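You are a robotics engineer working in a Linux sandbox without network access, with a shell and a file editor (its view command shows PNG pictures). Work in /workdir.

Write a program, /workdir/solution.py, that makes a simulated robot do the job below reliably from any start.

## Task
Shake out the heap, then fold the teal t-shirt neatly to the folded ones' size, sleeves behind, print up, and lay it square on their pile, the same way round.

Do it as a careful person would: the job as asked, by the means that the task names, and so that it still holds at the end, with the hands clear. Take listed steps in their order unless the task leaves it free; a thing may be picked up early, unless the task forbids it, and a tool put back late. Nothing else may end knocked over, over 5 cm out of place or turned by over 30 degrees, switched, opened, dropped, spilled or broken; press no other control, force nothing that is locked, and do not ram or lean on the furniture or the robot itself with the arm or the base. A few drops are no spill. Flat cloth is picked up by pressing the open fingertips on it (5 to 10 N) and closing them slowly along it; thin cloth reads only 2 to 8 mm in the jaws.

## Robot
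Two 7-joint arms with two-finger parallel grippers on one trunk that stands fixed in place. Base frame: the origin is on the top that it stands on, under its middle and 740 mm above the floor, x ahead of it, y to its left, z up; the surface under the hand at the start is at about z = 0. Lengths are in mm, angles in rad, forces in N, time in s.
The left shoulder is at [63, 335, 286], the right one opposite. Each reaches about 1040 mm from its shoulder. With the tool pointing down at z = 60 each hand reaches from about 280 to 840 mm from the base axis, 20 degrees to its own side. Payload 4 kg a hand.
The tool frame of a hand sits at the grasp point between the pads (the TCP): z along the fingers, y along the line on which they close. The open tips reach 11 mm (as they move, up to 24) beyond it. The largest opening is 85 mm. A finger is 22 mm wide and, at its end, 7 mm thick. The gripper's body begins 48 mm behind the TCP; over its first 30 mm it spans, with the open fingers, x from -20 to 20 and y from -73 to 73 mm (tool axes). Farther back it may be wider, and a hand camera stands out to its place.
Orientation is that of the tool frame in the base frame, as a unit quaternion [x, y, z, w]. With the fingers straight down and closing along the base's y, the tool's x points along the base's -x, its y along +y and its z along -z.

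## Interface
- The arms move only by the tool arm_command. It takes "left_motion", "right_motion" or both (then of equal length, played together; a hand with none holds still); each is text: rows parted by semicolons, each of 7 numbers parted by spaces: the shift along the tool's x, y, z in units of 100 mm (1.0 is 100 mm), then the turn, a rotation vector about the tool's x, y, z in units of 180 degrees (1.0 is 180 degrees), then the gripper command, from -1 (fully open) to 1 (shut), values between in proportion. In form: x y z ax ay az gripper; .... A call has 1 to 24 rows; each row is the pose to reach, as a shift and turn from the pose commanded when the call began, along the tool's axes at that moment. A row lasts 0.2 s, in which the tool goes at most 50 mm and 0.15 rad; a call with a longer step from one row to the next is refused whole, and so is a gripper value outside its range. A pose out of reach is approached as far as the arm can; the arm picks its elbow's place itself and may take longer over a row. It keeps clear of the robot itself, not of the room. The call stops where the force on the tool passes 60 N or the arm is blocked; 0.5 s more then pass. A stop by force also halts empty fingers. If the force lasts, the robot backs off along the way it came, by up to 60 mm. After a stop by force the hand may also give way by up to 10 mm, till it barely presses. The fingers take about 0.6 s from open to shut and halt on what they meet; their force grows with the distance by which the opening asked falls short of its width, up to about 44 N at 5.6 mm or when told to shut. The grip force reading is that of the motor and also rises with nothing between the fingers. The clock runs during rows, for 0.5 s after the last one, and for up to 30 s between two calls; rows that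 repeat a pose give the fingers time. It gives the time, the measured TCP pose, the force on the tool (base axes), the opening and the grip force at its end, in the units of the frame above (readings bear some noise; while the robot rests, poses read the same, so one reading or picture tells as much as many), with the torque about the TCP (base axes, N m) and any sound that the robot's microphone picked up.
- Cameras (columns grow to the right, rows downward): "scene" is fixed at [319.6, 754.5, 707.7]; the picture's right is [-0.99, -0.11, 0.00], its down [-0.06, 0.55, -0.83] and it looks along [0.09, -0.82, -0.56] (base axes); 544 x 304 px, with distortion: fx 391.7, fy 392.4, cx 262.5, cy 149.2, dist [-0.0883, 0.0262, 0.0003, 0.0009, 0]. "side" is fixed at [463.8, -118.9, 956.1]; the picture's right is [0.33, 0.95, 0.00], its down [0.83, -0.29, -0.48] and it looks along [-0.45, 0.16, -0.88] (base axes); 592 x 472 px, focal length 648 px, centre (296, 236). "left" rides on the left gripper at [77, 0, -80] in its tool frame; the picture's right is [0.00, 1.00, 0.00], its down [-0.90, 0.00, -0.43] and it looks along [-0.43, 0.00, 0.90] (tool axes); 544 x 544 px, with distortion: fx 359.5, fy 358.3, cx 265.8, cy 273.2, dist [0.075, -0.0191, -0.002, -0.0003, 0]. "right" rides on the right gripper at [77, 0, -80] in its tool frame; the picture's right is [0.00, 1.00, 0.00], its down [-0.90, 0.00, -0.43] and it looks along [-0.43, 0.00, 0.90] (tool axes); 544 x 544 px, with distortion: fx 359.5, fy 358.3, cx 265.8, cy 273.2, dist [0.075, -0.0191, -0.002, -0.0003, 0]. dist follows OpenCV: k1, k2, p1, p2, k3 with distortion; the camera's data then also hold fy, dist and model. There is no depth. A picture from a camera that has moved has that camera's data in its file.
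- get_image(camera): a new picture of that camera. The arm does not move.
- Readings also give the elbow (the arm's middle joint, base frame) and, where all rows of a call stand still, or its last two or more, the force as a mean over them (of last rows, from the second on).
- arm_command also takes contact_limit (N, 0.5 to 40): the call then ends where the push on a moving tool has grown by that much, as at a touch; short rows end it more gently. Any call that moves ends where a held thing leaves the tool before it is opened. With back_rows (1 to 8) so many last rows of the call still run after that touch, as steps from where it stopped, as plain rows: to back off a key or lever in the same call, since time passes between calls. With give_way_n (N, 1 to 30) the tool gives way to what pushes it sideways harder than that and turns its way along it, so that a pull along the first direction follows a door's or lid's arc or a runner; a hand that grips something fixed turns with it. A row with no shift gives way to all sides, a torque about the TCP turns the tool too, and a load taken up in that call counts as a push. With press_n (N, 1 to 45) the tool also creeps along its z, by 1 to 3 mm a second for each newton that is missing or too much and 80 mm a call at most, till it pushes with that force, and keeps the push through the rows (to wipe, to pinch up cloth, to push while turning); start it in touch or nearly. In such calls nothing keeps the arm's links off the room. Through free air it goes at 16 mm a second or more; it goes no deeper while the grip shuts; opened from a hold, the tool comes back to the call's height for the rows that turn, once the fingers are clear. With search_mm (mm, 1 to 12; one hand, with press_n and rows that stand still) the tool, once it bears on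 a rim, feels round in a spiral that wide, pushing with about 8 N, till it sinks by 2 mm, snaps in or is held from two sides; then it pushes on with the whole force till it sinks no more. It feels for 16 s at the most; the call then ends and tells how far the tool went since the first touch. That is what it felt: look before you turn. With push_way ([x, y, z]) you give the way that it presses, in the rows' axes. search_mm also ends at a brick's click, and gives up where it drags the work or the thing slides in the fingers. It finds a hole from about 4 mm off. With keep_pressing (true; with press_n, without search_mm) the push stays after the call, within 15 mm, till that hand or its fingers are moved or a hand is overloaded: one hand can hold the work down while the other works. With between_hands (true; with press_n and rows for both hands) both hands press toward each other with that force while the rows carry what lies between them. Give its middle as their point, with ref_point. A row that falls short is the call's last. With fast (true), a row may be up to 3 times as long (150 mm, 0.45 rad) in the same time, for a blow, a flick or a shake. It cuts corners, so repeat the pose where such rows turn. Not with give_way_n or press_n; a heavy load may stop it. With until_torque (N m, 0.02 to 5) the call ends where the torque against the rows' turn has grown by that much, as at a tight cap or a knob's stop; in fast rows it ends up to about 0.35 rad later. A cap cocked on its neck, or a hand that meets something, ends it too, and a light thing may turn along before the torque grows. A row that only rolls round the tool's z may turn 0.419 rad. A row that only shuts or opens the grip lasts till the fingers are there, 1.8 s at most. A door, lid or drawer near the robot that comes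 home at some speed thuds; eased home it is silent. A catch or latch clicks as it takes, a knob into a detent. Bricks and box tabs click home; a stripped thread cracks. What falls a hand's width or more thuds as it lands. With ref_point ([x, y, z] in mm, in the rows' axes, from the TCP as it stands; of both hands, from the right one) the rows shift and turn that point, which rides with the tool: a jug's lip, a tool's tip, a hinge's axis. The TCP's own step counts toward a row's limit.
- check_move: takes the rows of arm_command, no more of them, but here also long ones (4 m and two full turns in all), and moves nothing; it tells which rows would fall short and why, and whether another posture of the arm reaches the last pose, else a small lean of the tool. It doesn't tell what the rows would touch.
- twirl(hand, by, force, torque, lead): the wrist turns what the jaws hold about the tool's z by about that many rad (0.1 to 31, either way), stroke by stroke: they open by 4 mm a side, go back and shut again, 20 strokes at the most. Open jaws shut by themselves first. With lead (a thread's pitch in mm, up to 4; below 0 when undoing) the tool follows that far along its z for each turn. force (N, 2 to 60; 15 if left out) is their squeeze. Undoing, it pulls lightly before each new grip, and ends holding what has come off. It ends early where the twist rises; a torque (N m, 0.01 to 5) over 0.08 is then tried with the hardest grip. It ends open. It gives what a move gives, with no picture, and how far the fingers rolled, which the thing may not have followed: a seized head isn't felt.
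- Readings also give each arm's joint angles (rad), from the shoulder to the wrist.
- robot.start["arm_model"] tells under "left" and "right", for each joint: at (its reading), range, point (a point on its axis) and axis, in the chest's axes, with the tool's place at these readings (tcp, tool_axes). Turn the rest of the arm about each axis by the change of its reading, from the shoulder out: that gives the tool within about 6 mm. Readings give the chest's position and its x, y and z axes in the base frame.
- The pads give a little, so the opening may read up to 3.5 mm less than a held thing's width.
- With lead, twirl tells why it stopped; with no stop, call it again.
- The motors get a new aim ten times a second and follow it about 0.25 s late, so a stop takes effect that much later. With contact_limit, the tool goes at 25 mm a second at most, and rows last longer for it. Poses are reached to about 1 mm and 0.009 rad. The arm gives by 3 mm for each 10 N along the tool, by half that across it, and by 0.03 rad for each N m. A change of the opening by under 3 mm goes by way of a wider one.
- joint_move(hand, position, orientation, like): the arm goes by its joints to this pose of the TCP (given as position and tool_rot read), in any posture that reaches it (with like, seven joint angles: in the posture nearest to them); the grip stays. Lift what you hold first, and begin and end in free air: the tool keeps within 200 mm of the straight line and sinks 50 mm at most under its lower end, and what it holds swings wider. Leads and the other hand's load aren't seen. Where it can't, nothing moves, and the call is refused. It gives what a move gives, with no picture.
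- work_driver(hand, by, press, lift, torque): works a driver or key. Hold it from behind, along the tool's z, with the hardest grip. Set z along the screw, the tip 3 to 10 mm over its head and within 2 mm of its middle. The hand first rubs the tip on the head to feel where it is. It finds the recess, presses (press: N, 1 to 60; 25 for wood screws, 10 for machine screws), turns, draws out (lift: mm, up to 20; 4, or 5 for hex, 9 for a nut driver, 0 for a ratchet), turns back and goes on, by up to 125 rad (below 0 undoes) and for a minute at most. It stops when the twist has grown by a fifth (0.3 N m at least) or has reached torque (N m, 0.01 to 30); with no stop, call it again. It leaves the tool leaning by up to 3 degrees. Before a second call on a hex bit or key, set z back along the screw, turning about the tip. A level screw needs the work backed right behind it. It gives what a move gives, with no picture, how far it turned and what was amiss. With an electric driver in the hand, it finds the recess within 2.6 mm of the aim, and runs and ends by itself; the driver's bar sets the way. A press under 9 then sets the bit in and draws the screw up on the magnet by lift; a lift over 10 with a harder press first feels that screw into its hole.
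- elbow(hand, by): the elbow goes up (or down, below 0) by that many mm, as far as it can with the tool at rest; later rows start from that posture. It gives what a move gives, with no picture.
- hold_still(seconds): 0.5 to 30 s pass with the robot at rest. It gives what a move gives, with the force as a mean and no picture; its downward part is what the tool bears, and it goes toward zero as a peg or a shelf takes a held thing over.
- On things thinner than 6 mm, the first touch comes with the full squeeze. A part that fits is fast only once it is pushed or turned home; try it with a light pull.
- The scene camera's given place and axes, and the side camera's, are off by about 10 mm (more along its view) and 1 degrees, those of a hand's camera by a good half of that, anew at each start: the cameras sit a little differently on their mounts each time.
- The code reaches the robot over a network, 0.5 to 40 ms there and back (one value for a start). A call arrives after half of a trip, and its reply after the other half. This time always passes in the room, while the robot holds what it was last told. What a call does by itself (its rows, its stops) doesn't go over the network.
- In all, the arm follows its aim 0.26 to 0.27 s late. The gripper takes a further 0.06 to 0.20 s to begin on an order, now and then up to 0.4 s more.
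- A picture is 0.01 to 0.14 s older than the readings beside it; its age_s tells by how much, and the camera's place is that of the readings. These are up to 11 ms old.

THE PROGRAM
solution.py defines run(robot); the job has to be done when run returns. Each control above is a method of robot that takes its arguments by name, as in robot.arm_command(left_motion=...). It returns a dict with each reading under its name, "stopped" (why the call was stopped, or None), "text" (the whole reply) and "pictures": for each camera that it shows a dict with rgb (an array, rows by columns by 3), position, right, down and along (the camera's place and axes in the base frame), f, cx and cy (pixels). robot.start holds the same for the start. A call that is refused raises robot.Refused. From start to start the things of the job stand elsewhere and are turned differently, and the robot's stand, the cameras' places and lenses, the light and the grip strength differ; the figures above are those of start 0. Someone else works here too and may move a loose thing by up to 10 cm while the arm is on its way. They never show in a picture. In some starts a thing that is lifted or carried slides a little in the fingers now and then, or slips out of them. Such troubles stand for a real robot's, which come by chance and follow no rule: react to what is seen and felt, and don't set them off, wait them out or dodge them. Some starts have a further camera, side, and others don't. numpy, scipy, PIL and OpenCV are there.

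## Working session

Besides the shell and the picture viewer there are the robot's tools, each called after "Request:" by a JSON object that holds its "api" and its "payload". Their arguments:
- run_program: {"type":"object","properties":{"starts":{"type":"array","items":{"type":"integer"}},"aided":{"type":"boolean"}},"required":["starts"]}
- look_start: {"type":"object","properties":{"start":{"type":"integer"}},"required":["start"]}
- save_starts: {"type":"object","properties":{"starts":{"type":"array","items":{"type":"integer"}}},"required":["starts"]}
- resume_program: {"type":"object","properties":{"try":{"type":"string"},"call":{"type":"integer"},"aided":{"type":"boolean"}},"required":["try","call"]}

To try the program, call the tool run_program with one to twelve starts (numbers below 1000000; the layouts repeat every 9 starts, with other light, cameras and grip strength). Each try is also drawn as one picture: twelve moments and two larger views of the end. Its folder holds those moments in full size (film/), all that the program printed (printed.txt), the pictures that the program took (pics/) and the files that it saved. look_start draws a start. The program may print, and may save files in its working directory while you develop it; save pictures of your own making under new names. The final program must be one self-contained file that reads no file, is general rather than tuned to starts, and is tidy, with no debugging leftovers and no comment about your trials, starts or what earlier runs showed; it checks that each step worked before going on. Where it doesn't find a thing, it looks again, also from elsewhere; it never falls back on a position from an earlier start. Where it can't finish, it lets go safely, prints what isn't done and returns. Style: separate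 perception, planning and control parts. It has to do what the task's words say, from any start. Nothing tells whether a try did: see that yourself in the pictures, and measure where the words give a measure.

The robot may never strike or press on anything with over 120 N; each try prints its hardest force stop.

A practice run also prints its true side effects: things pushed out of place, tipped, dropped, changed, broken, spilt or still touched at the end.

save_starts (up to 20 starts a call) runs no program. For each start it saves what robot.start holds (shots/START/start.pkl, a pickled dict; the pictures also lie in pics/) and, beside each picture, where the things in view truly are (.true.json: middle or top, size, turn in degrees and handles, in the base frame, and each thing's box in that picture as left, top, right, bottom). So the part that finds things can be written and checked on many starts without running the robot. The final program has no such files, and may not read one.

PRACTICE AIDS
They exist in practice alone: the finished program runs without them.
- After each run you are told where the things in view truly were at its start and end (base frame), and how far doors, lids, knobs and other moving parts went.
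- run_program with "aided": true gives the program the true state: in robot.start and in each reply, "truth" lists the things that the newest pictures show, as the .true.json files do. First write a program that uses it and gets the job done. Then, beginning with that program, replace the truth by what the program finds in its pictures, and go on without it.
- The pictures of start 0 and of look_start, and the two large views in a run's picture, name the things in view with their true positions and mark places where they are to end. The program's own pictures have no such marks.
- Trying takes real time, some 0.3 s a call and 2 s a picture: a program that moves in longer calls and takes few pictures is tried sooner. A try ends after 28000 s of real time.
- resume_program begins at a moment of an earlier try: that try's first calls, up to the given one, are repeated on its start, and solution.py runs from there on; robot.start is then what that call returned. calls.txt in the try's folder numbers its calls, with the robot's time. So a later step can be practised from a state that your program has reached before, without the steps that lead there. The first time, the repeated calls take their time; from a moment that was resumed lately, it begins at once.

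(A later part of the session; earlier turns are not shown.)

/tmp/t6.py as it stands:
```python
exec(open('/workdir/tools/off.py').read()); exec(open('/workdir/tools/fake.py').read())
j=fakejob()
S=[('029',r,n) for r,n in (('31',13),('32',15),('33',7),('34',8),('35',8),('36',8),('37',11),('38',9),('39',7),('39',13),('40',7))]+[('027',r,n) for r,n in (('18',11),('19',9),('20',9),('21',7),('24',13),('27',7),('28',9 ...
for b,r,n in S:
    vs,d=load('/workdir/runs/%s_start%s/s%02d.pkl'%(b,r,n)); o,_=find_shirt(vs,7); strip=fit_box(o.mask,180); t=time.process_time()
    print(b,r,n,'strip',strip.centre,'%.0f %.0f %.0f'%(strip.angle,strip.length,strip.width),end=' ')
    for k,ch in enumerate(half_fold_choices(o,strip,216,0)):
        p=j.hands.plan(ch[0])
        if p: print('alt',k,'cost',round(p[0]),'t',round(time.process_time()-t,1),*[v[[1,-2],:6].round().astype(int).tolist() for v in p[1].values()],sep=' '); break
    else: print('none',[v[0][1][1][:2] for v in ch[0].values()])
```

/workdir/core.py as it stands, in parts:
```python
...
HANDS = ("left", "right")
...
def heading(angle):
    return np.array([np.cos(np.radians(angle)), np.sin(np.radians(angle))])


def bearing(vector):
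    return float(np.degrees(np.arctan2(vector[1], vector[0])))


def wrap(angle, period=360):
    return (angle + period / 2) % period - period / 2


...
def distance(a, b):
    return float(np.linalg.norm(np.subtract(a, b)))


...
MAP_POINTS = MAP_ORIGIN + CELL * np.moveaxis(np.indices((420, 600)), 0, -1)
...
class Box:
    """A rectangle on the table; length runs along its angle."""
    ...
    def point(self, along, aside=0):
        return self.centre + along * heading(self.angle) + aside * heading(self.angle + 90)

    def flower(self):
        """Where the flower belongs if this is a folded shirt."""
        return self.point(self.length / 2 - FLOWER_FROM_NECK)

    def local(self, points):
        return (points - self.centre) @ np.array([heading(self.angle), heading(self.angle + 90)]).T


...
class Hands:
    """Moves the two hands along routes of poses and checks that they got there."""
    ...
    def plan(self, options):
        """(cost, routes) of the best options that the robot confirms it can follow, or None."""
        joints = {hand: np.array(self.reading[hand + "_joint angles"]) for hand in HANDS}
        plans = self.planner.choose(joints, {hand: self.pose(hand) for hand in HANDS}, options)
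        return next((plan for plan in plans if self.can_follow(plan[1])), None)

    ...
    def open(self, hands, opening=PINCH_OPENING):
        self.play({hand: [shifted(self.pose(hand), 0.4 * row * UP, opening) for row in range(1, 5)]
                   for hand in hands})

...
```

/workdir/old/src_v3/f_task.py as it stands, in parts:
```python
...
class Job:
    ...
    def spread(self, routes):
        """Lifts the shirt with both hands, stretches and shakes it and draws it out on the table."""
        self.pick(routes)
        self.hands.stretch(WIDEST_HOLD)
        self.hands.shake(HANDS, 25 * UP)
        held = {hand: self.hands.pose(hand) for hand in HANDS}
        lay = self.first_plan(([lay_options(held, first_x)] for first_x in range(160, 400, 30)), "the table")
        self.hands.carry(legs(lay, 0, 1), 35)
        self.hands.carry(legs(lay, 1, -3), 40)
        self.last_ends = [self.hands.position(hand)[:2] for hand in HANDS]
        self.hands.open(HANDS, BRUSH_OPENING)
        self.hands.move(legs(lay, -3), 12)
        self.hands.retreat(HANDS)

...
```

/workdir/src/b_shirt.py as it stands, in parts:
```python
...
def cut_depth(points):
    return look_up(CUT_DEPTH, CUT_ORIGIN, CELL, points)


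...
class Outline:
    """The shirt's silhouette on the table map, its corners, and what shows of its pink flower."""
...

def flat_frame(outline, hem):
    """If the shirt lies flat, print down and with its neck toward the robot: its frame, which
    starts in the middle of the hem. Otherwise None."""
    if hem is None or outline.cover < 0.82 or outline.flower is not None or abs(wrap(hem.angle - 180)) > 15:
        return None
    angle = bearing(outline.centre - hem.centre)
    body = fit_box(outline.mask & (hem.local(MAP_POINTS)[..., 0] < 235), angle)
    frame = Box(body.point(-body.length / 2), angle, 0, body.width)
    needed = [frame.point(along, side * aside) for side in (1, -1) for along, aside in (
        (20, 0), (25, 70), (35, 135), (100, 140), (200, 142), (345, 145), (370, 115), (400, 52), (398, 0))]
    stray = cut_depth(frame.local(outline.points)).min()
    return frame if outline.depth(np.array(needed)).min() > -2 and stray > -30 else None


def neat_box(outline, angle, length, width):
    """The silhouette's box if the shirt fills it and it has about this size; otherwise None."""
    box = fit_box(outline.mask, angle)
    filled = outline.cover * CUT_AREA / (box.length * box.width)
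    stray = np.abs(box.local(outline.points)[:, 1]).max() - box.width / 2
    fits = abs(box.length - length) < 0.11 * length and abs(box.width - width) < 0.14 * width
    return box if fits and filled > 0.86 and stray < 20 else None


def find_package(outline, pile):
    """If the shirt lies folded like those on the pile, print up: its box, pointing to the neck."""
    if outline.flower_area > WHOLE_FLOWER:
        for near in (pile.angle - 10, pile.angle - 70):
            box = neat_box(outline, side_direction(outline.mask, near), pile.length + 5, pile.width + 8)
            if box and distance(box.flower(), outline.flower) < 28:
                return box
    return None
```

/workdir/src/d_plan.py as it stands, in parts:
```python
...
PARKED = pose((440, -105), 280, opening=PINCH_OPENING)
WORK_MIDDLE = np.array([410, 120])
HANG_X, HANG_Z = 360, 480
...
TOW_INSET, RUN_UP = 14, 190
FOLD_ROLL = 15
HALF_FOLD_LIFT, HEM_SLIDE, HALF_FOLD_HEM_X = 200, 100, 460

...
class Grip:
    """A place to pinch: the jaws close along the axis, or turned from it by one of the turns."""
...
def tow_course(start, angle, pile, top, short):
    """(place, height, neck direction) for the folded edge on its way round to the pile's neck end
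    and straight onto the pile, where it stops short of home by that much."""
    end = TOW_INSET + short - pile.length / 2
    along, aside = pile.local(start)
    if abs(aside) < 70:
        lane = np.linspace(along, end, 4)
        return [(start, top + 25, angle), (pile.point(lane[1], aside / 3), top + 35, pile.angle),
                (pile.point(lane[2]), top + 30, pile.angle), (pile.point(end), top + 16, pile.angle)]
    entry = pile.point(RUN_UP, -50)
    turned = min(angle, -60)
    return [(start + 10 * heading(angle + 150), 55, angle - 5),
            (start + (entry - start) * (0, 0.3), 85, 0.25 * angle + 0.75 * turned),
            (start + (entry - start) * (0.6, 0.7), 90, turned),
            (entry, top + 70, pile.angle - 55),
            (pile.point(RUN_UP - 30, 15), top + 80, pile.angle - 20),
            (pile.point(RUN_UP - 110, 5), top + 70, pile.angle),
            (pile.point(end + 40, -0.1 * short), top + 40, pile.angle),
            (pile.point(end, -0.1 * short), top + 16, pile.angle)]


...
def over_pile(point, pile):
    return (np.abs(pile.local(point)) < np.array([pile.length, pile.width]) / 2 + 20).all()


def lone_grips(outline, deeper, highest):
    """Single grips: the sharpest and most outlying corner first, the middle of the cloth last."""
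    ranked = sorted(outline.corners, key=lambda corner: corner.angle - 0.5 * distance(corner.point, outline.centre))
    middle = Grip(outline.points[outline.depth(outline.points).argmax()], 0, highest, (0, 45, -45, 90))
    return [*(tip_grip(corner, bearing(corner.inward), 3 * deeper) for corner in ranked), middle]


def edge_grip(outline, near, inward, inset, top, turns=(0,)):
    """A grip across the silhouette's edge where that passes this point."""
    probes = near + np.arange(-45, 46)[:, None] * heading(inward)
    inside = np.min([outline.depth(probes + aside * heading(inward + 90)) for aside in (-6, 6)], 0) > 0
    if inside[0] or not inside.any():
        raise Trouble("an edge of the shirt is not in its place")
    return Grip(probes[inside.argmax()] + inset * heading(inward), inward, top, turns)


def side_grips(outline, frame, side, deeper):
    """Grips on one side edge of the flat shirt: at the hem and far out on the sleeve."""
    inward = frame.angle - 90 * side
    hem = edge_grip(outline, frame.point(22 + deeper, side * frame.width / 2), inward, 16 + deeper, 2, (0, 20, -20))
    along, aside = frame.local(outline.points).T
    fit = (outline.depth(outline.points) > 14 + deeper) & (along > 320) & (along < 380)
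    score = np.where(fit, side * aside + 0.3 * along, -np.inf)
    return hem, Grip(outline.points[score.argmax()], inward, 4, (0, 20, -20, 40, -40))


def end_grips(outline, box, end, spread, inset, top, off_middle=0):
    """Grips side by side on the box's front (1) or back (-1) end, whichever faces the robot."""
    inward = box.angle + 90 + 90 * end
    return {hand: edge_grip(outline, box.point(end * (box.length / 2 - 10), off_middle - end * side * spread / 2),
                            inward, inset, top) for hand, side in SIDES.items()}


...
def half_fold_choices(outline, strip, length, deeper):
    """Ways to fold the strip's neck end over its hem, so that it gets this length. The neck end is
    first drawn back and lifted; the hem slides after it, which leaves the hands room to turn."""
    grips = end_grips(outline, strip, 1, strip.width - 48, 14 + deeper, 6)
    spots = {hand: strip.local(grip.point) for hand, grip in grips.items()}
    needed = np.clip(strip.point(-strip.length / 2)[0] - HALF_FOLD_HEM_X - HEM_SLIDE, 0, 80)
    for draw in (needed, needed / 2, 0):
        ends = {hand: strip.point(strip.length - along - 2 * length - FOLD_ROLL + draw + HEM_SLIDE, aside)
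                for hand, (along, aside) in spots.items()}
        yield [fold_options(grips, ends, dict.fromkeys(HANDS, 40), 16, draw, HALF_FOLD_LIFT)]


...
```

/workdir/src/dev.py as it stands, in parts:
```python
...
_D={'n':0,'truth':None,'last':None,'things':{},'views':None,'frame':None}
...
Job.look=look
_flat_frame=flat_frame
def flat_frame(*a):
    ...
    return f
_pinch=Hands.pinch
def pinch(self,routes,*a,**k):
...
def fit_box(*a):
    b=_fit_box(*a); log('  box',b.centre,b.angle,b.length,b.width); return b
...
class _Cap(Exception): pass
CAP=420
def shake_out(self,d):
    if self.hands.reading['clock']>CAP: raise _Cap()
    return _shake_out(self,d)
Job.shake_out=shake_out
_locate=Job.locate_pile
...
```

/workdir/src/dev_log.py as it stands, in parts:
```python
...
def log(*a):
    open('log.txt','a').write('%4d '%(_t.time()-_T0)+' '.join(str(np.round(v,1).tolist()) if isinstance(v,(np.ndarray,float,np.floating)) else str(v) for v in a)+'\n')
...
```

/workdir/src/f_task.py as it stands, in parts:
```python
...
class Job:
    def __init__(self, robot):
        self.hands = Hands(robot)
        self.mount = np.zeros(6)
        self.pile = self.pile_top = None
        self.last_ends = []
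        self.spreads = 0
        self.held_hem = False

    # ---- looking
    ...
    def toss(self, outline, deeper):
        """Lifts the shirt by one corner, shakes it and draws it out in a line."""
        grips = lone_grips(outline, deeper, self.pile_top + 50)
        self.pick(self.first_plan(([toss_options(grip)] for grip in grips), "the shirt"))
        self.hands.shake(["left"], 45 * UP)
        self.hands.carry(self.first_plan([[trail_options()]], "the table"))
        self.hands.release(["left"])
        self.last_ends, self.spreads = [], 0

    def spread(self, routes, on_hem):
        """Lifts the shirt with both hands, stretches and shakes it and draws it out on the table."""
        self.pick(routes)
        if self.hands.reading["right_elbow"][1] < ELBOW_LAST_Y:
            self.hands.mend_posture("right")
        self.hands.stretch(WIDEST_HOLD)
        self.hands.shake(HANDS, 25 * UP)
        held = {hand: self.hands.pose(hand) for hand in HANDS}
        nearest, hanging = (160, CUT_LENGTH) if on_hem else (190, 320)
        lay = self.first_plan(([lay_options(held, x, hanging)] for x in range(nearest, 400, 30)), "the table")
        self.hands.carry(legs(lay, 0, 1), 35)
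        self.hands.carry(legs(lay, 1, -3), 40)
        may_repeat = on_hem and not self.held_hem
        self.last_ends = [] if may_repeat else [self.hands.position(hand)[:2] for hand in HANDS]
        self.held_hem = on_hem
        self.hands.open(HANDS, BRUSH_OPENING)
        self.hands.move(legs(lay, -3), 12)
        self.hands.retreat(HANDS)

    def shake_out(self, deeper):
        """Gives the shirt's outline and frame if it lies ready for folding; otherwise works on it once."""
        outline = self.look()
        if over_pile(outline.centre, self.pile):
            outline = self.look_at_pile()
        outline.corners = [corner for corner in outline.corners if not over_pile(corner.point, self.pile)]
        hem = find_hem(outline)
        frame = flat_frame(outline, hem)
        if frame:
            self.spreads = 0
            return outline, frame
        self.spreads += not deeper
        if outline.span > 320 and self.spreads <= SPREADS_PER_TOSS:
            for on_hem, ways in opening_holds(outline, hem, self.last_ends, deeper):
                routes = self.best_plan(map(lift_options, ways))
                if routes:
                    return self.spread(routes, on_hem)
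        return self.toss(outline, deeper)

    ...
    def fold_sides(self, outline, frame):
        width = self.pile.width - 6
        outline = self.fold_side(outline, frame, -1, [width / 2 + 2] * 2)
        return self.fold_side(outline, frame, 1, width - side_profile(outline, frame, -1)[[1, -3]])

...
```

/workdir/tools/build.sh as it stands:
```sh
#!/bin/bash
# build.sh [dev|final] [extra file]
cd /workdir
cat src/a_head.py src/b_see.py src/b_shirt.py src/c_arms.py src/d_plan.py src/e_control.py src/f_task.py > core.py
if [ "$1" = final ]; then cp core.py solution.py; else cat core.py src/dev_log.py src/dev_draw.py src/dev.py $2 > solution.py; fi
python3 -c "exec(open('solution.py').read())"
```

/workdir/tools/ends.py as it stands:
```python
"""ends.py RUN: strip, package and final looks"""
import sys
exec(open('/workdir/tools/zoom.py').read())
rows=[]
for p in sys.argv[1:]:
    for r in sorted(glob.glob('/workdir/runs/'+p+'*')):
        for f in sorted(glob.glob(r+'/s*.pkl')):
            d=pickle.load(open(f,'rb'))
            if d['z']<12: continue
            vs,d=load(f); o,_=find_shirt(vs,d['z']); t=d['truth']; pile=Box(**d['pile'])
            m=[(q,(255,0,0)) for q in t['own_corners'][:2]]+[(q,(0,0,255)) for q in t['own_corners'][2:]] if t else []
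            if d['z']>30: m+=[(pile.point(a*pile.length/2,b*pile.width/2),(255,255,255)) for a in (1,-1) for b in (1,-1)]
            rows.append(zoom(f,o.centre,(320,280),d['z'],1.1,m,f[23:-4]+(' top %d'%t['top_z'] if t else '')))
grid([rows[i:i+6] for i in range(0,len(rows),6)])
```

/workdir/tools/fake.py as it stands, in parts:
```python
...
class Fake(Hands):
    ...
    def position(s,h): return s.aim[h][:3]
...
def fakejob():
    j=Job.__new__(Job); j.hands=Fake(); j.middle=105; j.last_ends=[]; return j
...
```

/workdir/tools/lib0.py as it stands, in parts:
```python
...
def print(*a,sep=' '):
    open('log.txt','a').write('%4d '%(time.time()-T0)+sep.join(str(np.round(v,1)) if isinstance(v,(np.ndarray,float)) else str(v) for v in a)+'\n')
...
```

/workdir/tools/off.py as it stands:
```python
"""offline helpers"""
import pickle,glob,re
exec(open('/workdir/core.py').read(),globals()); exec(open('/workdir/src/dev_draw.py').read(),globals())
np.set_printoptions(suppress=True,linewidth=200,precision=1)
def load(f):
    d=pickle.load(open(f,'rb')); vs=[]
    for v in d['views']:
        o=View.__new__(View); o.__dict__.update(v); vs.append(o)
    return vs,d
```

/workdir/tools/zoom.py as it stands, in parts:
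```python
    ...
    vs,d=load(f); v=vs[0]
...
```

```bash
cd /workdir && for s in 31 32 33 35 36 38 40 34 39; do echo $s $(grep PILE runs/029_start$s/log.txt | tail -1 | cut -c10-50); grep -B1 "neat" runs/029_start$s/log.txt | grep -v "^--" | cut -c6-120 | paste - - | tail -4; done; python3 tools/ends.py 029
```

```text
31 [141.2, 520.8] 17.6 218.0 177.0 30.4 [-3
  box [425.4, 148.3] 174.6 423.1 166.7	  neat True fill 0.98 stray 2 flower None off [161.1, -439.6] 157.2
  box [385.4, 146.6] -5.5 232.8 166.9	  neat True fill 0.95 stray 3 flower [1.5, 2.7] off [119.4, -430.6] -23.1
  box [151.4, 526.0] 20.2 214.8 185.7	  neat True fill 0.93 stray 2 flower [-0.6, 5.4] off [11.3, 1.9] 2.6
32 [115.4, 514.6] 18.0 218.3 175.3 33.3 [-6
  box [411.4, 131.5] 171.5 427.7 171.9	  neat True fill 0.97 stray 2 flower None off [186.2, -448.1] 156.4
  box [369.4, 125.4] -6.6 219.1 180.2	  neat True fill 0.93 stray 8 flower [18.0, -9.5] off [121.7, -448.6] -24.5
  box [119.0, 520.6] 21.7 217.3 178.6	  neat True fill 0.97 stray 10 flower [13.6, -2.6] off [5.3, 4.6] 3.8
33 [155.0, 529.6] 16.3 214.1 172.7 32.7 [-1
  box [384.9, 100.9] 1.7 230.9 164.1	  neat True fill 0.96 stray 2 flower [12.9, 1.3] off [100.2, -476.1] -14.6
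  box [163.5, 523.4] 16.5 202.3 168.8	  neat True fill 0.95 stray 5 flower [27.1, 7.6] off [6.4, -8.3] 0.2
  box [158.3, 522.9] -74.7 171.7 192.1	  neat False fill 0.98 stray 14 flower [36.4, 4.3] off [1.2, -7.4] -91.1
TROUBLE the shirt is not folded neatly	
35 [147.3, 539.3] 12.0 217.1 176.2 31.7 [1.
  box [409.6, 122.5] 175.4 423.2 170.7	  neat True fill 0.98 stray 3 flower None off [172.5, -461.0] 163.7
  box [380.6, 121.4] -2.3 225.8 168.5	  neat True fill 0.95 stray 3 flower [13.2, 8.2] off [141.2, -457.3] -14.3
  box [150.0, 530.5] 9.3 218.0 176.4	  neat True fill 0.97 stray 5 flower [6.6, 12.0] off [0.9, -9.1] -2.7
36 [171.5, 533.4] 21.3 217.8 176.4 30.1 [0.
  box [411.8, 116.9] 171.7 426.0 174.1	  neat True fill 0.95 stray 4 flower None off [73.0, -474.6] 150.4
  box [383.0, 114.2] -10.5 221.0 174.2	  neat True fill 0.92 stray 9 flower [8.4, 20.4] off [44.8, -467.4] -31.8
  box [170.1, 539.8] 23.0 216.7 174.8	  neat True fill 0.97 stray 6 flower [6.6, 7.8] off [1.0, 6.5] 1.7
38 [181.3, 534.7] 28.6 214.9 175.2 34.8 [-1
  box [418.8, 117.6] -178.3 419.6 164.0	  neat True fill 0.97 stray 1 flower None off [8.8, -480.1] 153.0
  box [379.0, 113.5] 0.3 219.9 175.0	  neat True fill 0.95 stray 2 flower [14.4, 23.1] off [-28.0, -464.4] -28.3
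  box [179.2, 527.2] 24.8 206.9 186.0	  neat True fill 0.94 stray 7 flower [11.0, 23.0] off [-5.3, -5.5] -3.8
40 [139.4, 521.3] 17.3 217.6 176.4 34.5 [-2
  box [414.0, 119.3] -181.1 427.9 172.0	  neat True fill 0.99 stray 2 flower None off [141.5, -465.6] 161.5
  box [376.7, 118.1] -2.4 227.3 180.1	  neat True fill 0.96 stray 1 flower [9.1, 2.5] off [106.4, -455.5] -19.8
  box [142.4, 525.0] 17.8 221.5 180.0	  neat True fill 0.97 stray 1 flower [4.6, 1.4] off [3.9, 2.7] 0.5
34 [158.0, 521.4] 9.5 215.7 174.5 31.0 [1.5
  box [408.0, 126.0] -179.5 422.7 166.0	  neat True fill 0.99 stray 1 flower None off [181.1, -431.3] 170.9
  box [387.9, 129.4] 2.8 237.1 167.2	  neat False fill 0.99 stray 20 flower [9.0, -2.8] off [162.1, -424.6] -6.7
  box [386.0, 135.9] -84.4 186.2 231.9	  neat False fill 0.91 stray 9 flower [45.3, -0.3] off [161.3, -417.8] -93.9
TROUBLE the shirt is not folded neatly	
39 [124.5, 532.0] 21.4 216.9 175.7 36.2 [2.
  box [417.2, 126.7] -178.1 427.7 175.1	  neat True fill 0.99 stray 7 flower None off [125.6, -483.6] 160.6
  box [374.3, 135.7] 1.9 240.6 219.1	  neat False fill 0.92 stray 7 flower [-5.9, -27.1] off [87.8, -460.1] -19.5
  box [370.8, 136.4] -82.6 229.2 239.9	  neat False fill 0.88 stray 5 flower [41.1, -13.7] off [84.8, -458.2] -104.0
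TROUBLE the shirt is not folded neatly	
```

View /workdir/view/a.png

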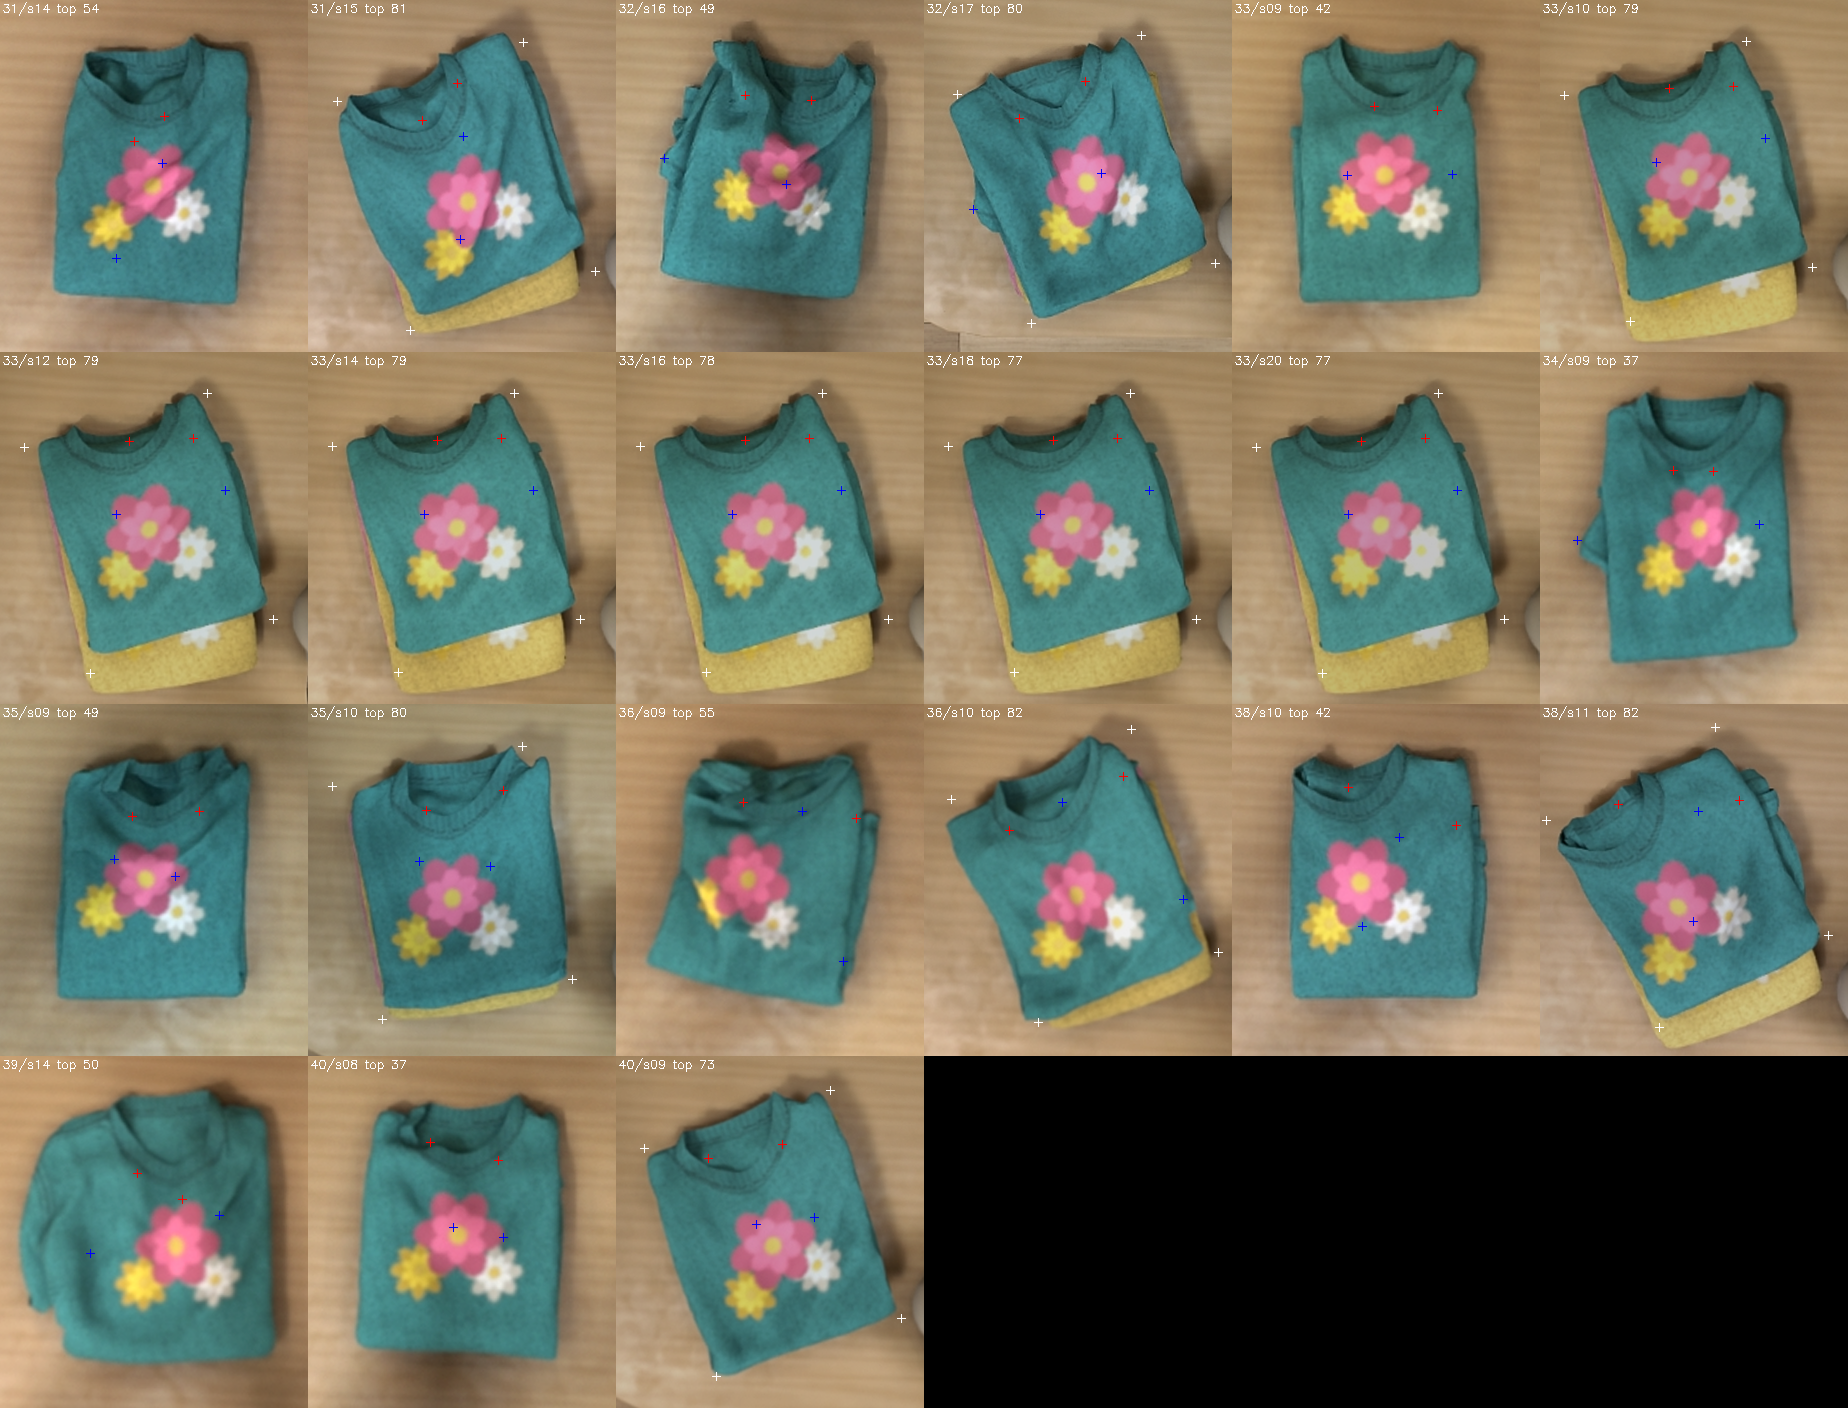

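```bash
cd /workdir && python3 - <<'EOF'
import re
def sub(f,a,b):
    s=open(f).read(); assert s.count(a)==1,(f,a,s.count(a)); open(f,'w').write(s.replace(a,b))
B='src/b_shirt.py'; P='src/d_plan.py'; T='src/f_task.py'
s=open(B).read()
i=s.index('def flat_frame'); j=s.index('def neat_box')
s=s[:i]+'''def body_frame(outline, hem):
    """If the neck lies toward the robot and no corner of the hem is turned in: the shirt's frame,
    which starts in the middle of the hem. Otherwise None."""
    if hem is None or abs(wrap(hem.angle - 180)) > 15:
        return None
    angle = bearing(outline.centre - hem.centre)
    body = fit_box(outline.mask & (hem.local(MAP_POINTS)[..., 0] < 235), angle)
    frame = Box(body.point(-body.length / 2), angle, 0, body.width)
    corners = [frame.point(0, side * frame.width / 2) for side in (1, -1)]
    return frame if outline.depth(corners).min() > -22 else None


def lies_ready(outline, frame):
    """Whether the shirt lies spread out flat in its frame, print down."""
    needed = [frame.point(along, side * aside) for side in (1, -1) for along, aside in (
        (20, 0), (25, 70), (35, 135), (100, 140), (200, 142), (345, 145), (370, 115), (400, 52), (398, 0))]
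    stray = cut_depth(frame.local(outline.points)).min()
    return outline.cover > 0.82 and outline.flower is None and outline.depth(needed).min() > -2 and stray > -30


'''+s[j:]
s=s.replace('distance(box.flower(), outline.flower) < 28','distance(box.flower(), outline.flower) < 32')
open(B,'w').write(s)
sub(P,'WORK_MIDDLE = np.array([410, 120])','WORK_MIDDLE = np.array([410, 110])')
sub(P,'HALF_FOLD_LIFT, HEM_SLIDE, HALF_FOLD_HEM_X = 200, 100, 460','HALF_FOLD_LIFT, HEM_SLIDE, HALF_FOLD_HEM_X = 175, 75, 480')
sub(P,'''            (pile.point(RUN_UP - 30, 15), top + 80, pile.angle - 20),
            (pile.point(RUN_UP - 110, 5), top + 70, pile.angle),
            (pile.point(end + 40, -0.1 * short), top + 40, pile.angle),
''','''            (pile.point(RUN_UP - 30, 15), top + 90, pile.angle - 20),
            (pile.point(RUN_UP - 100, 5), top + 130, pile.angle),
            (pile.point(max(end + 40, 5), -0.1 * short), top + 100, pile.angle),
''')
sub(P,'''    and straight onto the pile, where it stops short of home by that much."""''','''    and straight onto the pile, where it stops short of home by that much. It goes high while the
    trailing end climbs the pile's edge, lest that drag the top shirt along."""''')
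s=open(P).read()
i=s.index('def side_grips'); j=s.index('def end_grips')
s=s[:i]+'''def side_grips(outline, frame, side, deeper):
    """Grips on one side edge of the flat shirt: at the hem and far out on the sleeve."""
    along, aside = frame.local(outline.points).T
    depth, nearer_hem = (outline.depth(outline.points - back * heading(frame.angle)) - deeper for back in (0, 7))
    scores = (np.where((depth > 15) & (nearer_hem > 14), side * aside - 0.7 * along, -np.inf),
              np.where((depth > 14) & (along > 320) & (along < 380), side * aside + 0.3 * along, -np.inf))
    return [Grip(outline.points[score.argmax()], frame.angle - 90 * side, top, turns)
            for score, top, turns in zip(scores, (2, 4), ((0, 20, -20), (0, 20, -20, 40, -40)))]


'''+s[j:]
open(P,'w').write(s)
sub(P,'''def edge_grip(outline, near, inward, inset, top, turns=(0,)):''','''def edge_grip(outline, near, inward, inset, top):''')
sub(P,'''inward, top, turns)


def side_grips''','''inward, top)


def side_grips''')
sub(P,'''    grips = end_grips(outline, strip, 1, strip.width - 48, 14 + deeper, 6)
''','''    grips = end_grips(outline, strip, 1, strip.width - 38, 15 + deeper, 6)
''')
sub(P,'''    for draw in (needed, needed / 2, 0):
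''','''    for turn, draw in ((0, needed), (20, needed), (20, 0), (35, needed), (35, 0), (50, 0)):
        grips["left"].turns = (turn,)
''')
sub(P,'''def lone_grips(outline, deeper, highest):''','''def lone_grips(outline, deeper, floor):''')
sub(P,'''0, highest, (0, 45, -45, 90))''','''0, floor + 15, (0, 45, -45, 90))''')
sub(T,'''grips = lone_grips(outline, deeper, self.pile_top + 50)''','''grips = lone_grips(outline, deeper, self.pile_top if over_pile(outline.centre, self.pile) else 0)''')
sub(T,'''        self.held_hem = False
''','''        self.hem_holds = 0
''')
sub(T,'''        may_repeat = on_hem and not self.held_hem
        self.last_ends = [] if may_repeat else [self.hands.position(hand)[:2] for hand in HANDS]
        self.held_hem = on_hem
''','''        self.last_ends = [self.hands.position(hand)[:2] for hand in HANDS]
        self.hem_holds = self.hem_holds + 1 if on_hem else 0
''')
sub(T,'''        frame = flat_frame(outline, hem)
        if frame:
            self.spreads = 0
            return outline, frame
''','''        frame = body_frame(outline, hem)
        if frame and lies_ready(outline, frame):
            self.spreads = 0
            return outline, frame
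        if frame and self.hem_holds == 1:
            self.last_ends = []
''')
sub(T,'width = self.pile.width - 6','width = self.pile.width - 4')
D='src/dev.py'
s=open(D).read()
i=s.index('_flat_frame=flat_frame'); j=s.index('_pinch=Hands.pinch')
s=s[:i]+'''_ready=lies_ready
def lies_ready(o,f):
    ok=_ready(o,f); _D['frame']=f if ok else None
    if ok: log('FLAT',f.centre,f.angle,f.width)
    return ok
'''+s[j:]
s=s.replace("    if self.hands.reading['clock']>CAP: raise _Cap()\n","    if self.hands.reading['clock']>CAP: raise _Cap()\n    _D['frame']=None\n")
open(D,'w').write(s)
EOF
tools/build.sh dev; cat > /tmp/t6b.py <<'EOF'
exec(open('/workdir/tools/off.py').read()); exec(open('/workdir/tools/fake.py').read())
import sys,multiprocessing as mp
def fake_strip(x,y,ang,w=172):
    b=Box(np.array([x,y]),ang,428,w); al,asd=np.moveaxis(b.local(MAP_POINTS),-1,0)
    m=(np.abs(asd)<w/2)&(al>-214)&(al<214-np.maximum(np.abs(asd)-52,0)*0.6)
    return Outline(m,m&False),b
def one(a):
    x,y,ang=a; j=fakejob(); o,b=fake_strip(x,y,ang); t=time.process_time()
    for k,ch in enumerate(half_fold_choices(o,b,220,0)):
        p=j.hands.plan(ch[0])
        if p: return '%s alt %d cost %d t %.1f '%(a,k,p[0],time.process_time()-t)+' '.join(str(v[[1,-2],:6].round().astype(int).tolist()) for v in p[1].values())
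    return '%s none t %.1f'%(a,time.process_time()-t)
with mp.Pool(8) as p: print('\n'.join(p.map(one,[(x,y,a) for x in (395,410) for y in (85,110,125,140,155) for a in (173,180,186)])))
EOF
nproc; time python3 /tmp/t6b.py
```

```text
2
(395, 85, 173) alt 1 cost 84 t 4.9 [[218, 170, 40, -257, 2, -10], [499, 140, 51, -257, 24, -3]] [[202, 37, 40, -277, -1, -10], [483, 1, 51, -277, 28, -19]]
(395, 85, 180) alt 1 cost 88 t 4.8 [[210, 148, 40, -250, 3, -9], [489, 152, 51, -250, 24, 0]] [[209, 14, 40, -270, 0, -10], [489, 12, 50, -270, 24, -15]]
(395, 85, 186) alt 0 cost 58 t 0.9 [[203, 132, 40, -264, 0, 0], [484, 168, 51, -264, 28, 18]] [[216, -5, 40, -264, 1, -10], [497, 28, 51, -264, 24, 3]]
(395, 110, 173) alt 0 cost 131 t 2.5 [[218, 192, 39, -277, -2, -18], [498, 165, 51, -277, 24, -3]] [[202, 56, 38, -277, -3, -26], [471, 33, 46, -277, 0, 0]]
(395, 110, 180) alt 1 cost 88 t 5.1 [[211, 173, 40, -250, 3, -9], [488, 177, 51, -250, 24, 0]] [[210, 39, 40, -270, 0, -10], [488, 37, 50, -270, 24, -15]]
(395, 110, 186) alt 0 cost 73 t 1.3 [[203, 153, 40, -264, 1, -10], [484, 193, 51, -264, 28, 18]] [[218, 17, 39, -264, 2, -18], [496, 53, 51, -264, 24, 3]]
(395, 125, 173) alt 0 cost 116 t 2.4 [[217, 207, 39, -277, -2, -18], [499, 180, 51, -277, 24, -3]] [[201, 71, 38, -277, -3, -26], [472, 48, 46, -277, 0, 0]]
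(395, 125, 180) alt 0 cost 66 t 1.0 [[209, 188, 40, -270, 0, -10], [489, 192, 51, -270, 24, 0]] [[209, 51, 39, -270, 0, -18], [489, 52, 50, -270, 24, -15]]
(395, 125, 186) alt 0 cost 67 t 1.1 [[203, 168, 40, -264, 1, -10], [484, 208, 51, -264, 28, 18]] [[217, 31, 39, -264, 2, -18], [497, 68, 51, -264, 24, 3]]
(395, 140, 173) alt 0 cost 104 t 2.2 [[218, 222, 39, -277, -2, -18], [498, 201, 50, -277, 26, 12]] [[202, 86, 38, -277, -3, -26], [480, 62, 51, -277, 24, -3]]
(395, 140, 180) alt 0 cost 135 t 2.7 [[210, 200, 39, -270, 0, -18], [488, 213, 50, -270, 24, 15]] [[210, 62, 38, -270, 0, -26], [488, 73, 51, -270, 24, 0]]
(395, 140, 186) alt 0 cost 63 t 1.0 [[203, 183, 40, -264, 1, -10], [482, 217, 51, -264, 24, 3]] [[218, 43, 38, -264, 3, -26], [497, 77, 50, -264, 25, -12]]
(395, 155, 173) alt 1 cost 94 t 3.0 [[219, 237, 39, -257, 4, -18], [499, 210, 51, -257, 24, -3]] [[201, 104, 39, -277, -2, -18], [483, 71, 51, -277, 28, -19]]
(395, 155, 180) alt 0 cost 106 t 2.3 [[209, 215, 39, -270, 0, -18], [489, 228, 50, -270, 24, 15]] [[209, 77, 38, -270, 0, -26], [489, 88, 51, -270, 24, 0]]
(395, 155, 186) alt 0 cost 93 t 1.5 [[204, 195, 39, -264, 2, -18], [482, 232, 51, -264, 24, 3]] [[217, 58, 38, -264, 3, -26], [498, 92, 50, -264, 25, -12]]
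(410, 85, 173) alt 0 cost 36 t 0.6 [[233, 170, 40, -97, -1, -10], [498, 142, 51, -97, 24, -3]] [[217, 37, 40, -277, -1, -10], [482, 9, 51, -277, 24, -3]]
(410, 85, 180) alt 0 cost 101 t 2.7 [[225, 148, 40, -270, 0, -10], [488, 152, 51, -270, 24, 0]] [[225, 7, 38, -270, 0, -26], [490, 12, 51, -270, 30, -15]]
(410, 85, 186) alt 0 cost 56 t 0.9 [[217, 132, 40, -264, 0, 0], [483, 166, 50, -264, 22, 17]] [[232, -5, 40, -264, 1, -10], [496, 27, 51, -264, 24, 3]]
(410, 110, 173) alt 0 cost 36 t 0.6 [[233, 195, 40, -97, -1, -10], [498, 167, 51, -97, 24, -3]] [[217, 62, 40, -277, -1, -10], [482, 34, 51, -277, 24, -3]]
(410, 110, 180) alt 0 cost 66 t 1.0 [[224, 173, 40, -270, 0, -10], [489, 177, 51, -270, 24, 0]] [[225, 36, 39, -270, 0, -18], [488, 37, 50, -270, 24, -15]]
(410, 110, 186) alt 0 cost 72 t 1.3 [[219, 153, 40, -264, 1, -10], [483, 191, 51, -264, 28, 18]] [[233, 17, 39, -264, 2, -18], [496, 52, 51, -264, 24, 3]]
(410, 125, 173) alt 0 cost 113 t 2.4 [[233, 207, 39, -277, -2, -18], [499, 188, 50, -277, 26, 12]] [[216, 71, 38, -277, -3, -26], [482, 49, 51, -277, 24, -3]]
(410, 125, 180) alt 0 cost 66 t 0.9 [[225, 188, 40, -270, 0, -10], [488, 192, 51, -270, 24, 0]] [[225, 51, 39, -270, 0, -18], [488, 52, 50, -270, 24, -15]]
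(410, 125, 186) alt 0 cost 67 t 1.1 [[217, 168, 40, -264, 1, -10], [483, 206, 50, -264, 22, 17]] [[233, 32, 39, -264, 2, -18], [496, 67, 51, -264, 24, 3]]
(410, 140, 173) alt 0 cost 103 t 2.1 [[233, 222, 39, -277, -2, -18], [499, 203, 50, -277, 26, 12]] [[216, 86, 38, -277, -3, -26], [482, 64, 51, -277, 24, -3]]
(410, 140, 180) alt 0 cost 70 t 1.1 [[224, 203, 40, -270, 0, -10], [489, 207, 51, -270, 24, 0]] [[225, 66, 39, -270, 0, -18], [488, 67, 50, -270, 24, -15]]
(410, 140, 186) alt 0 cost 64 t 1.0 [[219, 183, 40, -264, 1, -10], [481, 215, 51, -264, 24, 3]] [[233, 43, 38, -264, 3, -26], [497, 76, 50, -264, 25, -12]]
(410, 155, 173) alt 0 cost 99 t 2.0 [[233, 237, 39, -277, -2, -18], [499, 218, 50, -277, 26, 12]] [[216, 101, 38, -277, -3, -26], [482, 79, 51, -277, 24, -3]]
(410, 155, 180) alt 0 cost 107 t 2.1 [[225, 215, 39, -270, 0, -18], [488, 228, 50, -270, 24, 15]] [[225, 77, 38, -270, 0, -26], [488, 88, 51, -270, 24, 0]]
(410, 155, 186) alt 0 cost 58 t 0.6 [[217, 198, 40, -264, 1, -10], [483, 230, 51, -264, 24, 3]] [[233, 58, 38, -264, 3, -26], [497, 91, 50, -264, 25, -12]]
real	0m29.905s
user	0m56.993s
sys	0m1.529s
```

```bash
cd /workdir && python3 - <<'EOF'
def sub(f,a,b):
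    s=open(f).read(); assert s.count(a)==1,(f,a,s.count(a)); open(f,'w').write(s.replace(a,b))
sub('src/d_plan.py','''    for turn, draw in ((0, needed), (20, needed), (20, 0), (35, needed), (35, 0), (50, 0)):
        grips["left"].turns = (turn,)
''','''    for turns, draw in (((0, 20, -20), needed), ((0, 20, -20), 0), ((35, 50), 0)):
        grips["left"].turns = turns
''')
EOF
tools/build.sh dev; time python3 /tmp/t6b.py;  python3 /tmp/t6.py | cut -c1-200
```

```text
(395, 85, 173) alt 0 cost 46 t 1.1 [[216, 171, 40, -117, -5, -9], [499, 140, 51, -117, 24, -3]] [[202, 37, 40, -277, -1, -10], [481, 7, 51, -277, 24, -3]]
(395, 85, 180) alt 0 cost 46 t 1.1 [[208, 148, 40, -110, -3, -9], [489, 152, 51, -110, 24, 0]] [[209, 14, 40, -270, 0, -10], [489, 18, 51, -270, 24, 0]]
(395, 85, 186) alt 0 cost 34 t 1.1 [[203, 132, 40, -104, 0, 0], [482, 162, 51, -104, 24, 3]] [[216, -1, 40, -264, 0, 0], [497, 28, 51, -264, 24, 3]]
(395, 110, 173) alt 0 cost 70 t 1.9 [[219, 195, 40, -257, 2, -10], [498, 165, 51, -257, 24, -3]] [[202, 59, 39, -277, -2, -18], [482, 26, 51, -277, 28, -19]]
(395, 110, 180) alt 0 cost 88 t 4.2 [[211, 173, 40, -250, 3, -9], [488, 177, 51, -250, 24, 0]] [[210, 39, 40, -270, 0, -10], [488, 37, 50, -270, 24, -15]]
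(395, 110, 186) alt 0 cost 73 t 2.4 [[203, 153, 40, -264, 1, -10], [484, 193, 51, -264, 28, 18]] [[218, 17, 39, -264, 2, -18], [496, 53, 51, -264, 24, 3]]
(395, 125, 173) alt 0 cost 94 t 3.5 [[219, 207, 39, -257, 4, -18], [499, 180, 51, -257, 24, -3]] [[201, 74, 39, -277, -2, -18], [483, 41, 51, -277, 28, -19]]
(395, 125, 180) alt 0 cost 66 t 1.7 [[209, 188, 40, -270, 0, -10], [489, 192, 51, -270, 24, 0]] [[209, 51, 39, -270, 0, -18], [489, 52, 50, -270, 24, -15]]
(395, 125, 186) alt 0 cost 67 t 1.9 [[203, 168, 40, -264, 1, -10], [484, 208, 51, -264, 28, 18]] [[217, 31, 39, -264, 2, -18], [497, 68, 51, -264, 24, 3]]
(395, 140, 173) alt 0 cost 93 t 3.5 [[220, 222, 39, -257, 4, -18], [498, 195, 51, -257, 24, -3]] [[202, 89, 39, -277, -2, -18], [482, 56, 51, -277, 28, -19]]
(395, 140, 180) alt 0 cost 75 t 2.0 [[211, 203, 40, -250, 3, -9], [488, 207, 51, -250, 24, 0]] [[210, 66, 39, -270, 0, -18], [488, 67, 50, -270, 24, -15]]
(395, 140, 186) alt 0 cost 63 t 1.5 [[203, 183, 40, -264, 1, -10], [482, 217, 51, -264, 24, 3]] [[218, 43, 38, -264, 3, -26], [497, 77, 50, -264, 25, -12]]
(395, 155, 173) alt 0 cost 94 t 2.6 [[219, 237, 39, -257, 4, -18], [499, 210, 51, -257, 24, -3]] [[201, 104, 39, -277, -2, -18], [483, 71, 51, -277, 28, -19]]
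(395, 155, 180) alt 0 cost 97 t 3.6 [[212, 215, 39, -250, 6, -17], [489, 222, 51, -250, 24, 0]] [[209, 81, 39, -270, 0, -18], [489, 82, 50, -270, 24, -15]]
(395, 155, 186) alt 0 cost 67 t 1.5 [[205, 198, 40, -244, 4, -9], [482, 232, 51, -244, 24, 3]] [[217, 58, 38, -264, 3, -26], [498, 92, 50, -264, 25, -12]]
(410, 85, 173) alt 0 cost 36 t 1.1 [[233, 170, 40, -97, -1, -10], [498, 142, 51, -97, 24, -3]] [[217, 37, 40, -277, -1, -10], [482, 9, 51, -277, 24, -3]]
(410, 85, 180) alt 0 cost 46 t 1.1 [[224, 148, 40, -110, -3, -9], [488, 152, 51, -110, 24, 0]] [[225, 14, 40, -270, 0, -10], [488, 18, 51, -270, 24, 0]]
(410, 85, 186) alt 0 cost 34 t 1.2 [[217, 132, 40, -104, 0, 0], [483, 160, 51, -104, 24, 3]] [[232, -1, 40, -264, 0, 0], [496, 27, 51, -264, 24, 3]]
(410, 110, 173) alt 0 cost 36 t 1.1 [[233, 195, 40, -97, -1, -10], [498, 167, 51, -97, 24, -3]] [[217, 62, 40, -277, -1, -10], [482, 34, 51, -277, 24, -3]]
(410, 110, 180) alt 0 cost 46 t 1.1 [[223, 173, 40, -110, -3, -9], [489, 177, 51, -110, 24, 0]] [[225, 39, 40, -270, 0, -10], [488, 43, 51, -270, 24, 0]]
(410, 110, 186) alt 0 cost 46 t 1.1 [[218, 153, 40, -104, -2, -10], [481, 185, 51, -104, 24, 3]] [[232, 20, 40, -264, 1, -10], [496, 52, 51, -264, 24, 3]]
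(410, 125, 173) alt 0 cost 70 t 1.7 [[234, 210, 40, -257, 2, -10], [498, 182, 51, -257, 24, -3]] [[216, 74, 39, -277, -2, -18], [483, 43, 51, -277, 28, -19]]
(410, 125, 180) alt 0 cost 66 t 1.6 [[225, 188, 40, -270, 0, -10], [488, 192, 51, -270, 24, 0]] [[225, 51, 39, -270, 0, -18], [488, 52, 50, -270, 24, -15]]
(410, 125, 186) alt 0 cost 67 t 1.9 [[217, 168, 40, -264, 1, -10], [483, 206, 50, -264, 22, 17]] [[233, 32, 39, -264, 2, -18], [496, 67, 51, -264, 24, 3]]
(410, 140, 173) alt 0 cost 73 t 2.1 [[234, 225, 40, -257, 2, -10], [498, 197, 51, -257, 24, -3]] [[216, 89, 39, -277, -2, -18], [483, 58, 51, -277, 28, -19]]
(410, 140, 180) alt 0 cost 70 t 1.9 [[224, 203, 40, -270, 0, -10], [489, 207, 51, -270, 24, 0]] [[225, 66, 39, -270, 0, -18], [488, 67, 50, -270, 24, -15]]
(410, 140, 186) alt 0 cost 64 t 1.7 [[219, 183, 40, -264, 1, -10], [481, 215, 51, -264, 24, 3]] [[233, 43, 38, -264, 3, -26], [497, 76, 50, -264, 25, -12]]
(410, 155, 173) alt 0 cost 93 t 3.1 [[235, 237, 39, -257, 4, -18], [498, 212, 51, -257, 24, -3]] [[216, 104, 39, -277, -2, -18], [483, 73, 51, -277, 28, -19]]
(410, 155, 180) alt 0 cost 75 t 1.8 [[226, 218, 40, -250, 3, -9], [488, 222, 51, -250, 24, 0]] [[225, 81, 39, -270, 0, -18], [488, 82, 50, -270, 24, -15]]
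(410, 155, 186) alt 0 cost 58 t 1.1 [[217, 198, 40, -264, 1, -10], [483, 230, 51, -264, 24, 3]] [[233, 58, 38, -264, 3, -26], [497, 91, 50, -264, 25, -12]]
029 31 13 strip [425.4 148.3] 175 423 167 alt 0 cost 88 t 2.9 [[238, 227, 40, -255, 3, -10], [505, 205, 51, -255, 24, -2]] [[232, 95, 39, -275, -2, -18], [485, 72, 50, -275, 22, -17]]
029 32 15 strip [411.4 131.5] 172 428 172 alt 0 cost 100 t 4.1 [[228, 219, 39, -258, 4, -18], [503, 185, 51, -258, 24, -4]] [[213, 83, 38, -278, -4, -26], [471, 55, 49, -278, 12, -2]]
029 33 7 strip [415.8 102.4] 181 419 164 alt 0 cost 52 t 1.2 [[224, 159, 40, -109, -3, -9], [497, 166, 51, -109, 24, 0]] [[230, 33, 40, -269, 0, -10], [496, 40, 51, -269, 24, 0]]
029 34 8 strip [408. 126.] 180 423 166 alt 0 cost 78 t 2.3 [[222, 184, 40, -270, 0, -10], [488, 191, 51, -270, 24, 0]] [[216, 53, 39, -270, 0, -18], [496, 57, 50, -270, 24, -15]]
029 35 8 strip [409.6 122.5] 175 423 171 alt 0 cost 37 t 1.2 [[250, 198, 40, -95, -1, -10], [472, 184, 51, -95, 24, -2]] [[220, 67, 40, -275, -1, -10], [482, 50, 51, -275, 24, -2]]
029 36 8 strip [411.8 116.9] 172 426 174 alt 0 cost 32 t 1.0 [[267, 203, 40, -98, -1, -10], [468, 178, 52, -98, 30, -4]] [[213, 73, 40, -278, -1, -10], [479, 38, 51, -278, 24, -3]]
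029 37 11 strip [405.9 140.6] 176 432 168 alt 0 cost 80 t 2.5 [[223, 214, 40, -254, 3, -10], [482, 201, 51, -254, 24, -2]] [[201, 81, 39, -274, -1, -18], [484, 64, 50, -274, 23, -17]]
029 38 9 strip [418.8 117.6] 182 420 164 alt 0 cost 52 t 1.2 [[234, 171, 40, -108, -3, -9], [487, 183, 51, -108, 24, 1]] [[240, 45, 40, -268, 0, -10], [490, 57, 51, -268, 24, 1]]
029 39 7 strip [404.3 119.3] 176 428 170 alt 0 cost 73 t 2.1 [[223, 194, 40, -274, -1, -10], [486, 180, 51, -274, 24, -2]] [[205, 59, 39, -274, -1, -18], [485, 41, 50, -274, 23, -17]]
029 39 13 strip [417.2 126.7] 182 428 175 alt 0 cost 46 t 1.1 [[226, 185, 40, -108, -3, -10], [481, 197, 51, -108, 24, 1]] [[231, 48, 40, -268, 0, -10], [486, 60, 51, -268, 24, 1]]
029 40 7 strip [414.  119.3] 179 428 172 alt 0 cost 46 t 0.9 [[229, 186, 40, -111, -4, -9], [481, 185, 51, -111, 24, 0]] [[223, 52, 40, -271, 0, -10], [484, 51, 51, -271, 24, 0]]
027 18 11 strip [404.6 118.5] 181 428 172 alt 0 cost 70 t 1.8 [[205, 177, 40, -269, 0, -10], [491, 188, 51, -269, 24, 1]] [[224, 37, 38, -269, 1, -26], [478, 47, 50, -269, 24, -14]]
027 19 9 strip [409.6 114.5] 179 425 170 alt 0 cost 37 t 0.9 [[237, 181, 40, -91, 0, -10], [475, 179, 51, -91, 24, -1]] [[222, 49, 40, -271, 0, -10], [483, 47, 51, -271, 24, -1]]
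027 20 9 strip [413.6  95.7] 185 430 167 alt 0 cost 90 t 4.4 [[211, 138, 40, -285, -3, -10], [484, 167, 51, -285, 24, 2]] [[239, 7, 39, -265, 2, -18], [481, 31, 50, -265, 25, -13]]
027 21 7 strip [408.6 118.7] 180 428 172 alt 0 cost 67 t 1.6 [[216, 180, 40, -270, 0, -10], [486, 186, 51, -270, 24, 0]] [[218, 43, 39, -270, 0, -18], [486, 46, 50, -270, 24, -15]]
027 24 13 strip [408.2 126.7] 180 418 171 alt 0 cost 69 t 1.7 [[226, 190, 40, -270, 0, -10], [492, 193, 51, -270, 24, 0]] [[229, 54, 39, -270, 0, -18], [488, 54, 50, -270, 24, -15]]
027 27 7 strip [408.9 124.1] 180 424 172 alt 0 cost 46 t 1.1 [[231, 187, 40, -110, -3, -9], [477, 191, 51, -110, 24, 0]] [[236, 53, 40, -270, 0, -10], [474, 57, 51, -270, 24, 0]]
027 28 9 strip [398.4 130.7] 176 428 167 alt 0 cost 114 t 4.7 [[211, 202, 39, -254, 5, -17], [495, 194, 50, -254, 25, 13]] [[200, 70, 38, -274, -2, -26], [483, 60, 51, -274, 24, -2]]
027 28 14 strip [411.8 121.2] 177 435 171 alt 0 cost 66 t 2.2 [[232, 195, 40, -273, -1, -10], [474, 184, 51, -273, 24, -1]] [[218, 59, 39, -273, -1, -18], [472, 45, 51, -273, 29, -17]]
027 29 7 strip [425.5 105. ] 179 432 171 alt 0 cost 46 t 1.0 [[231, 169, 40, -111, -4, -9], [490, 171, 51, -111, 24, 0]] [[228, 36, 40, -271, 0, -10], [492, 38, 51, -271, 24, 0]]
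real	0m30.549s
user	0m55.847s
sys	0m3.469s
```

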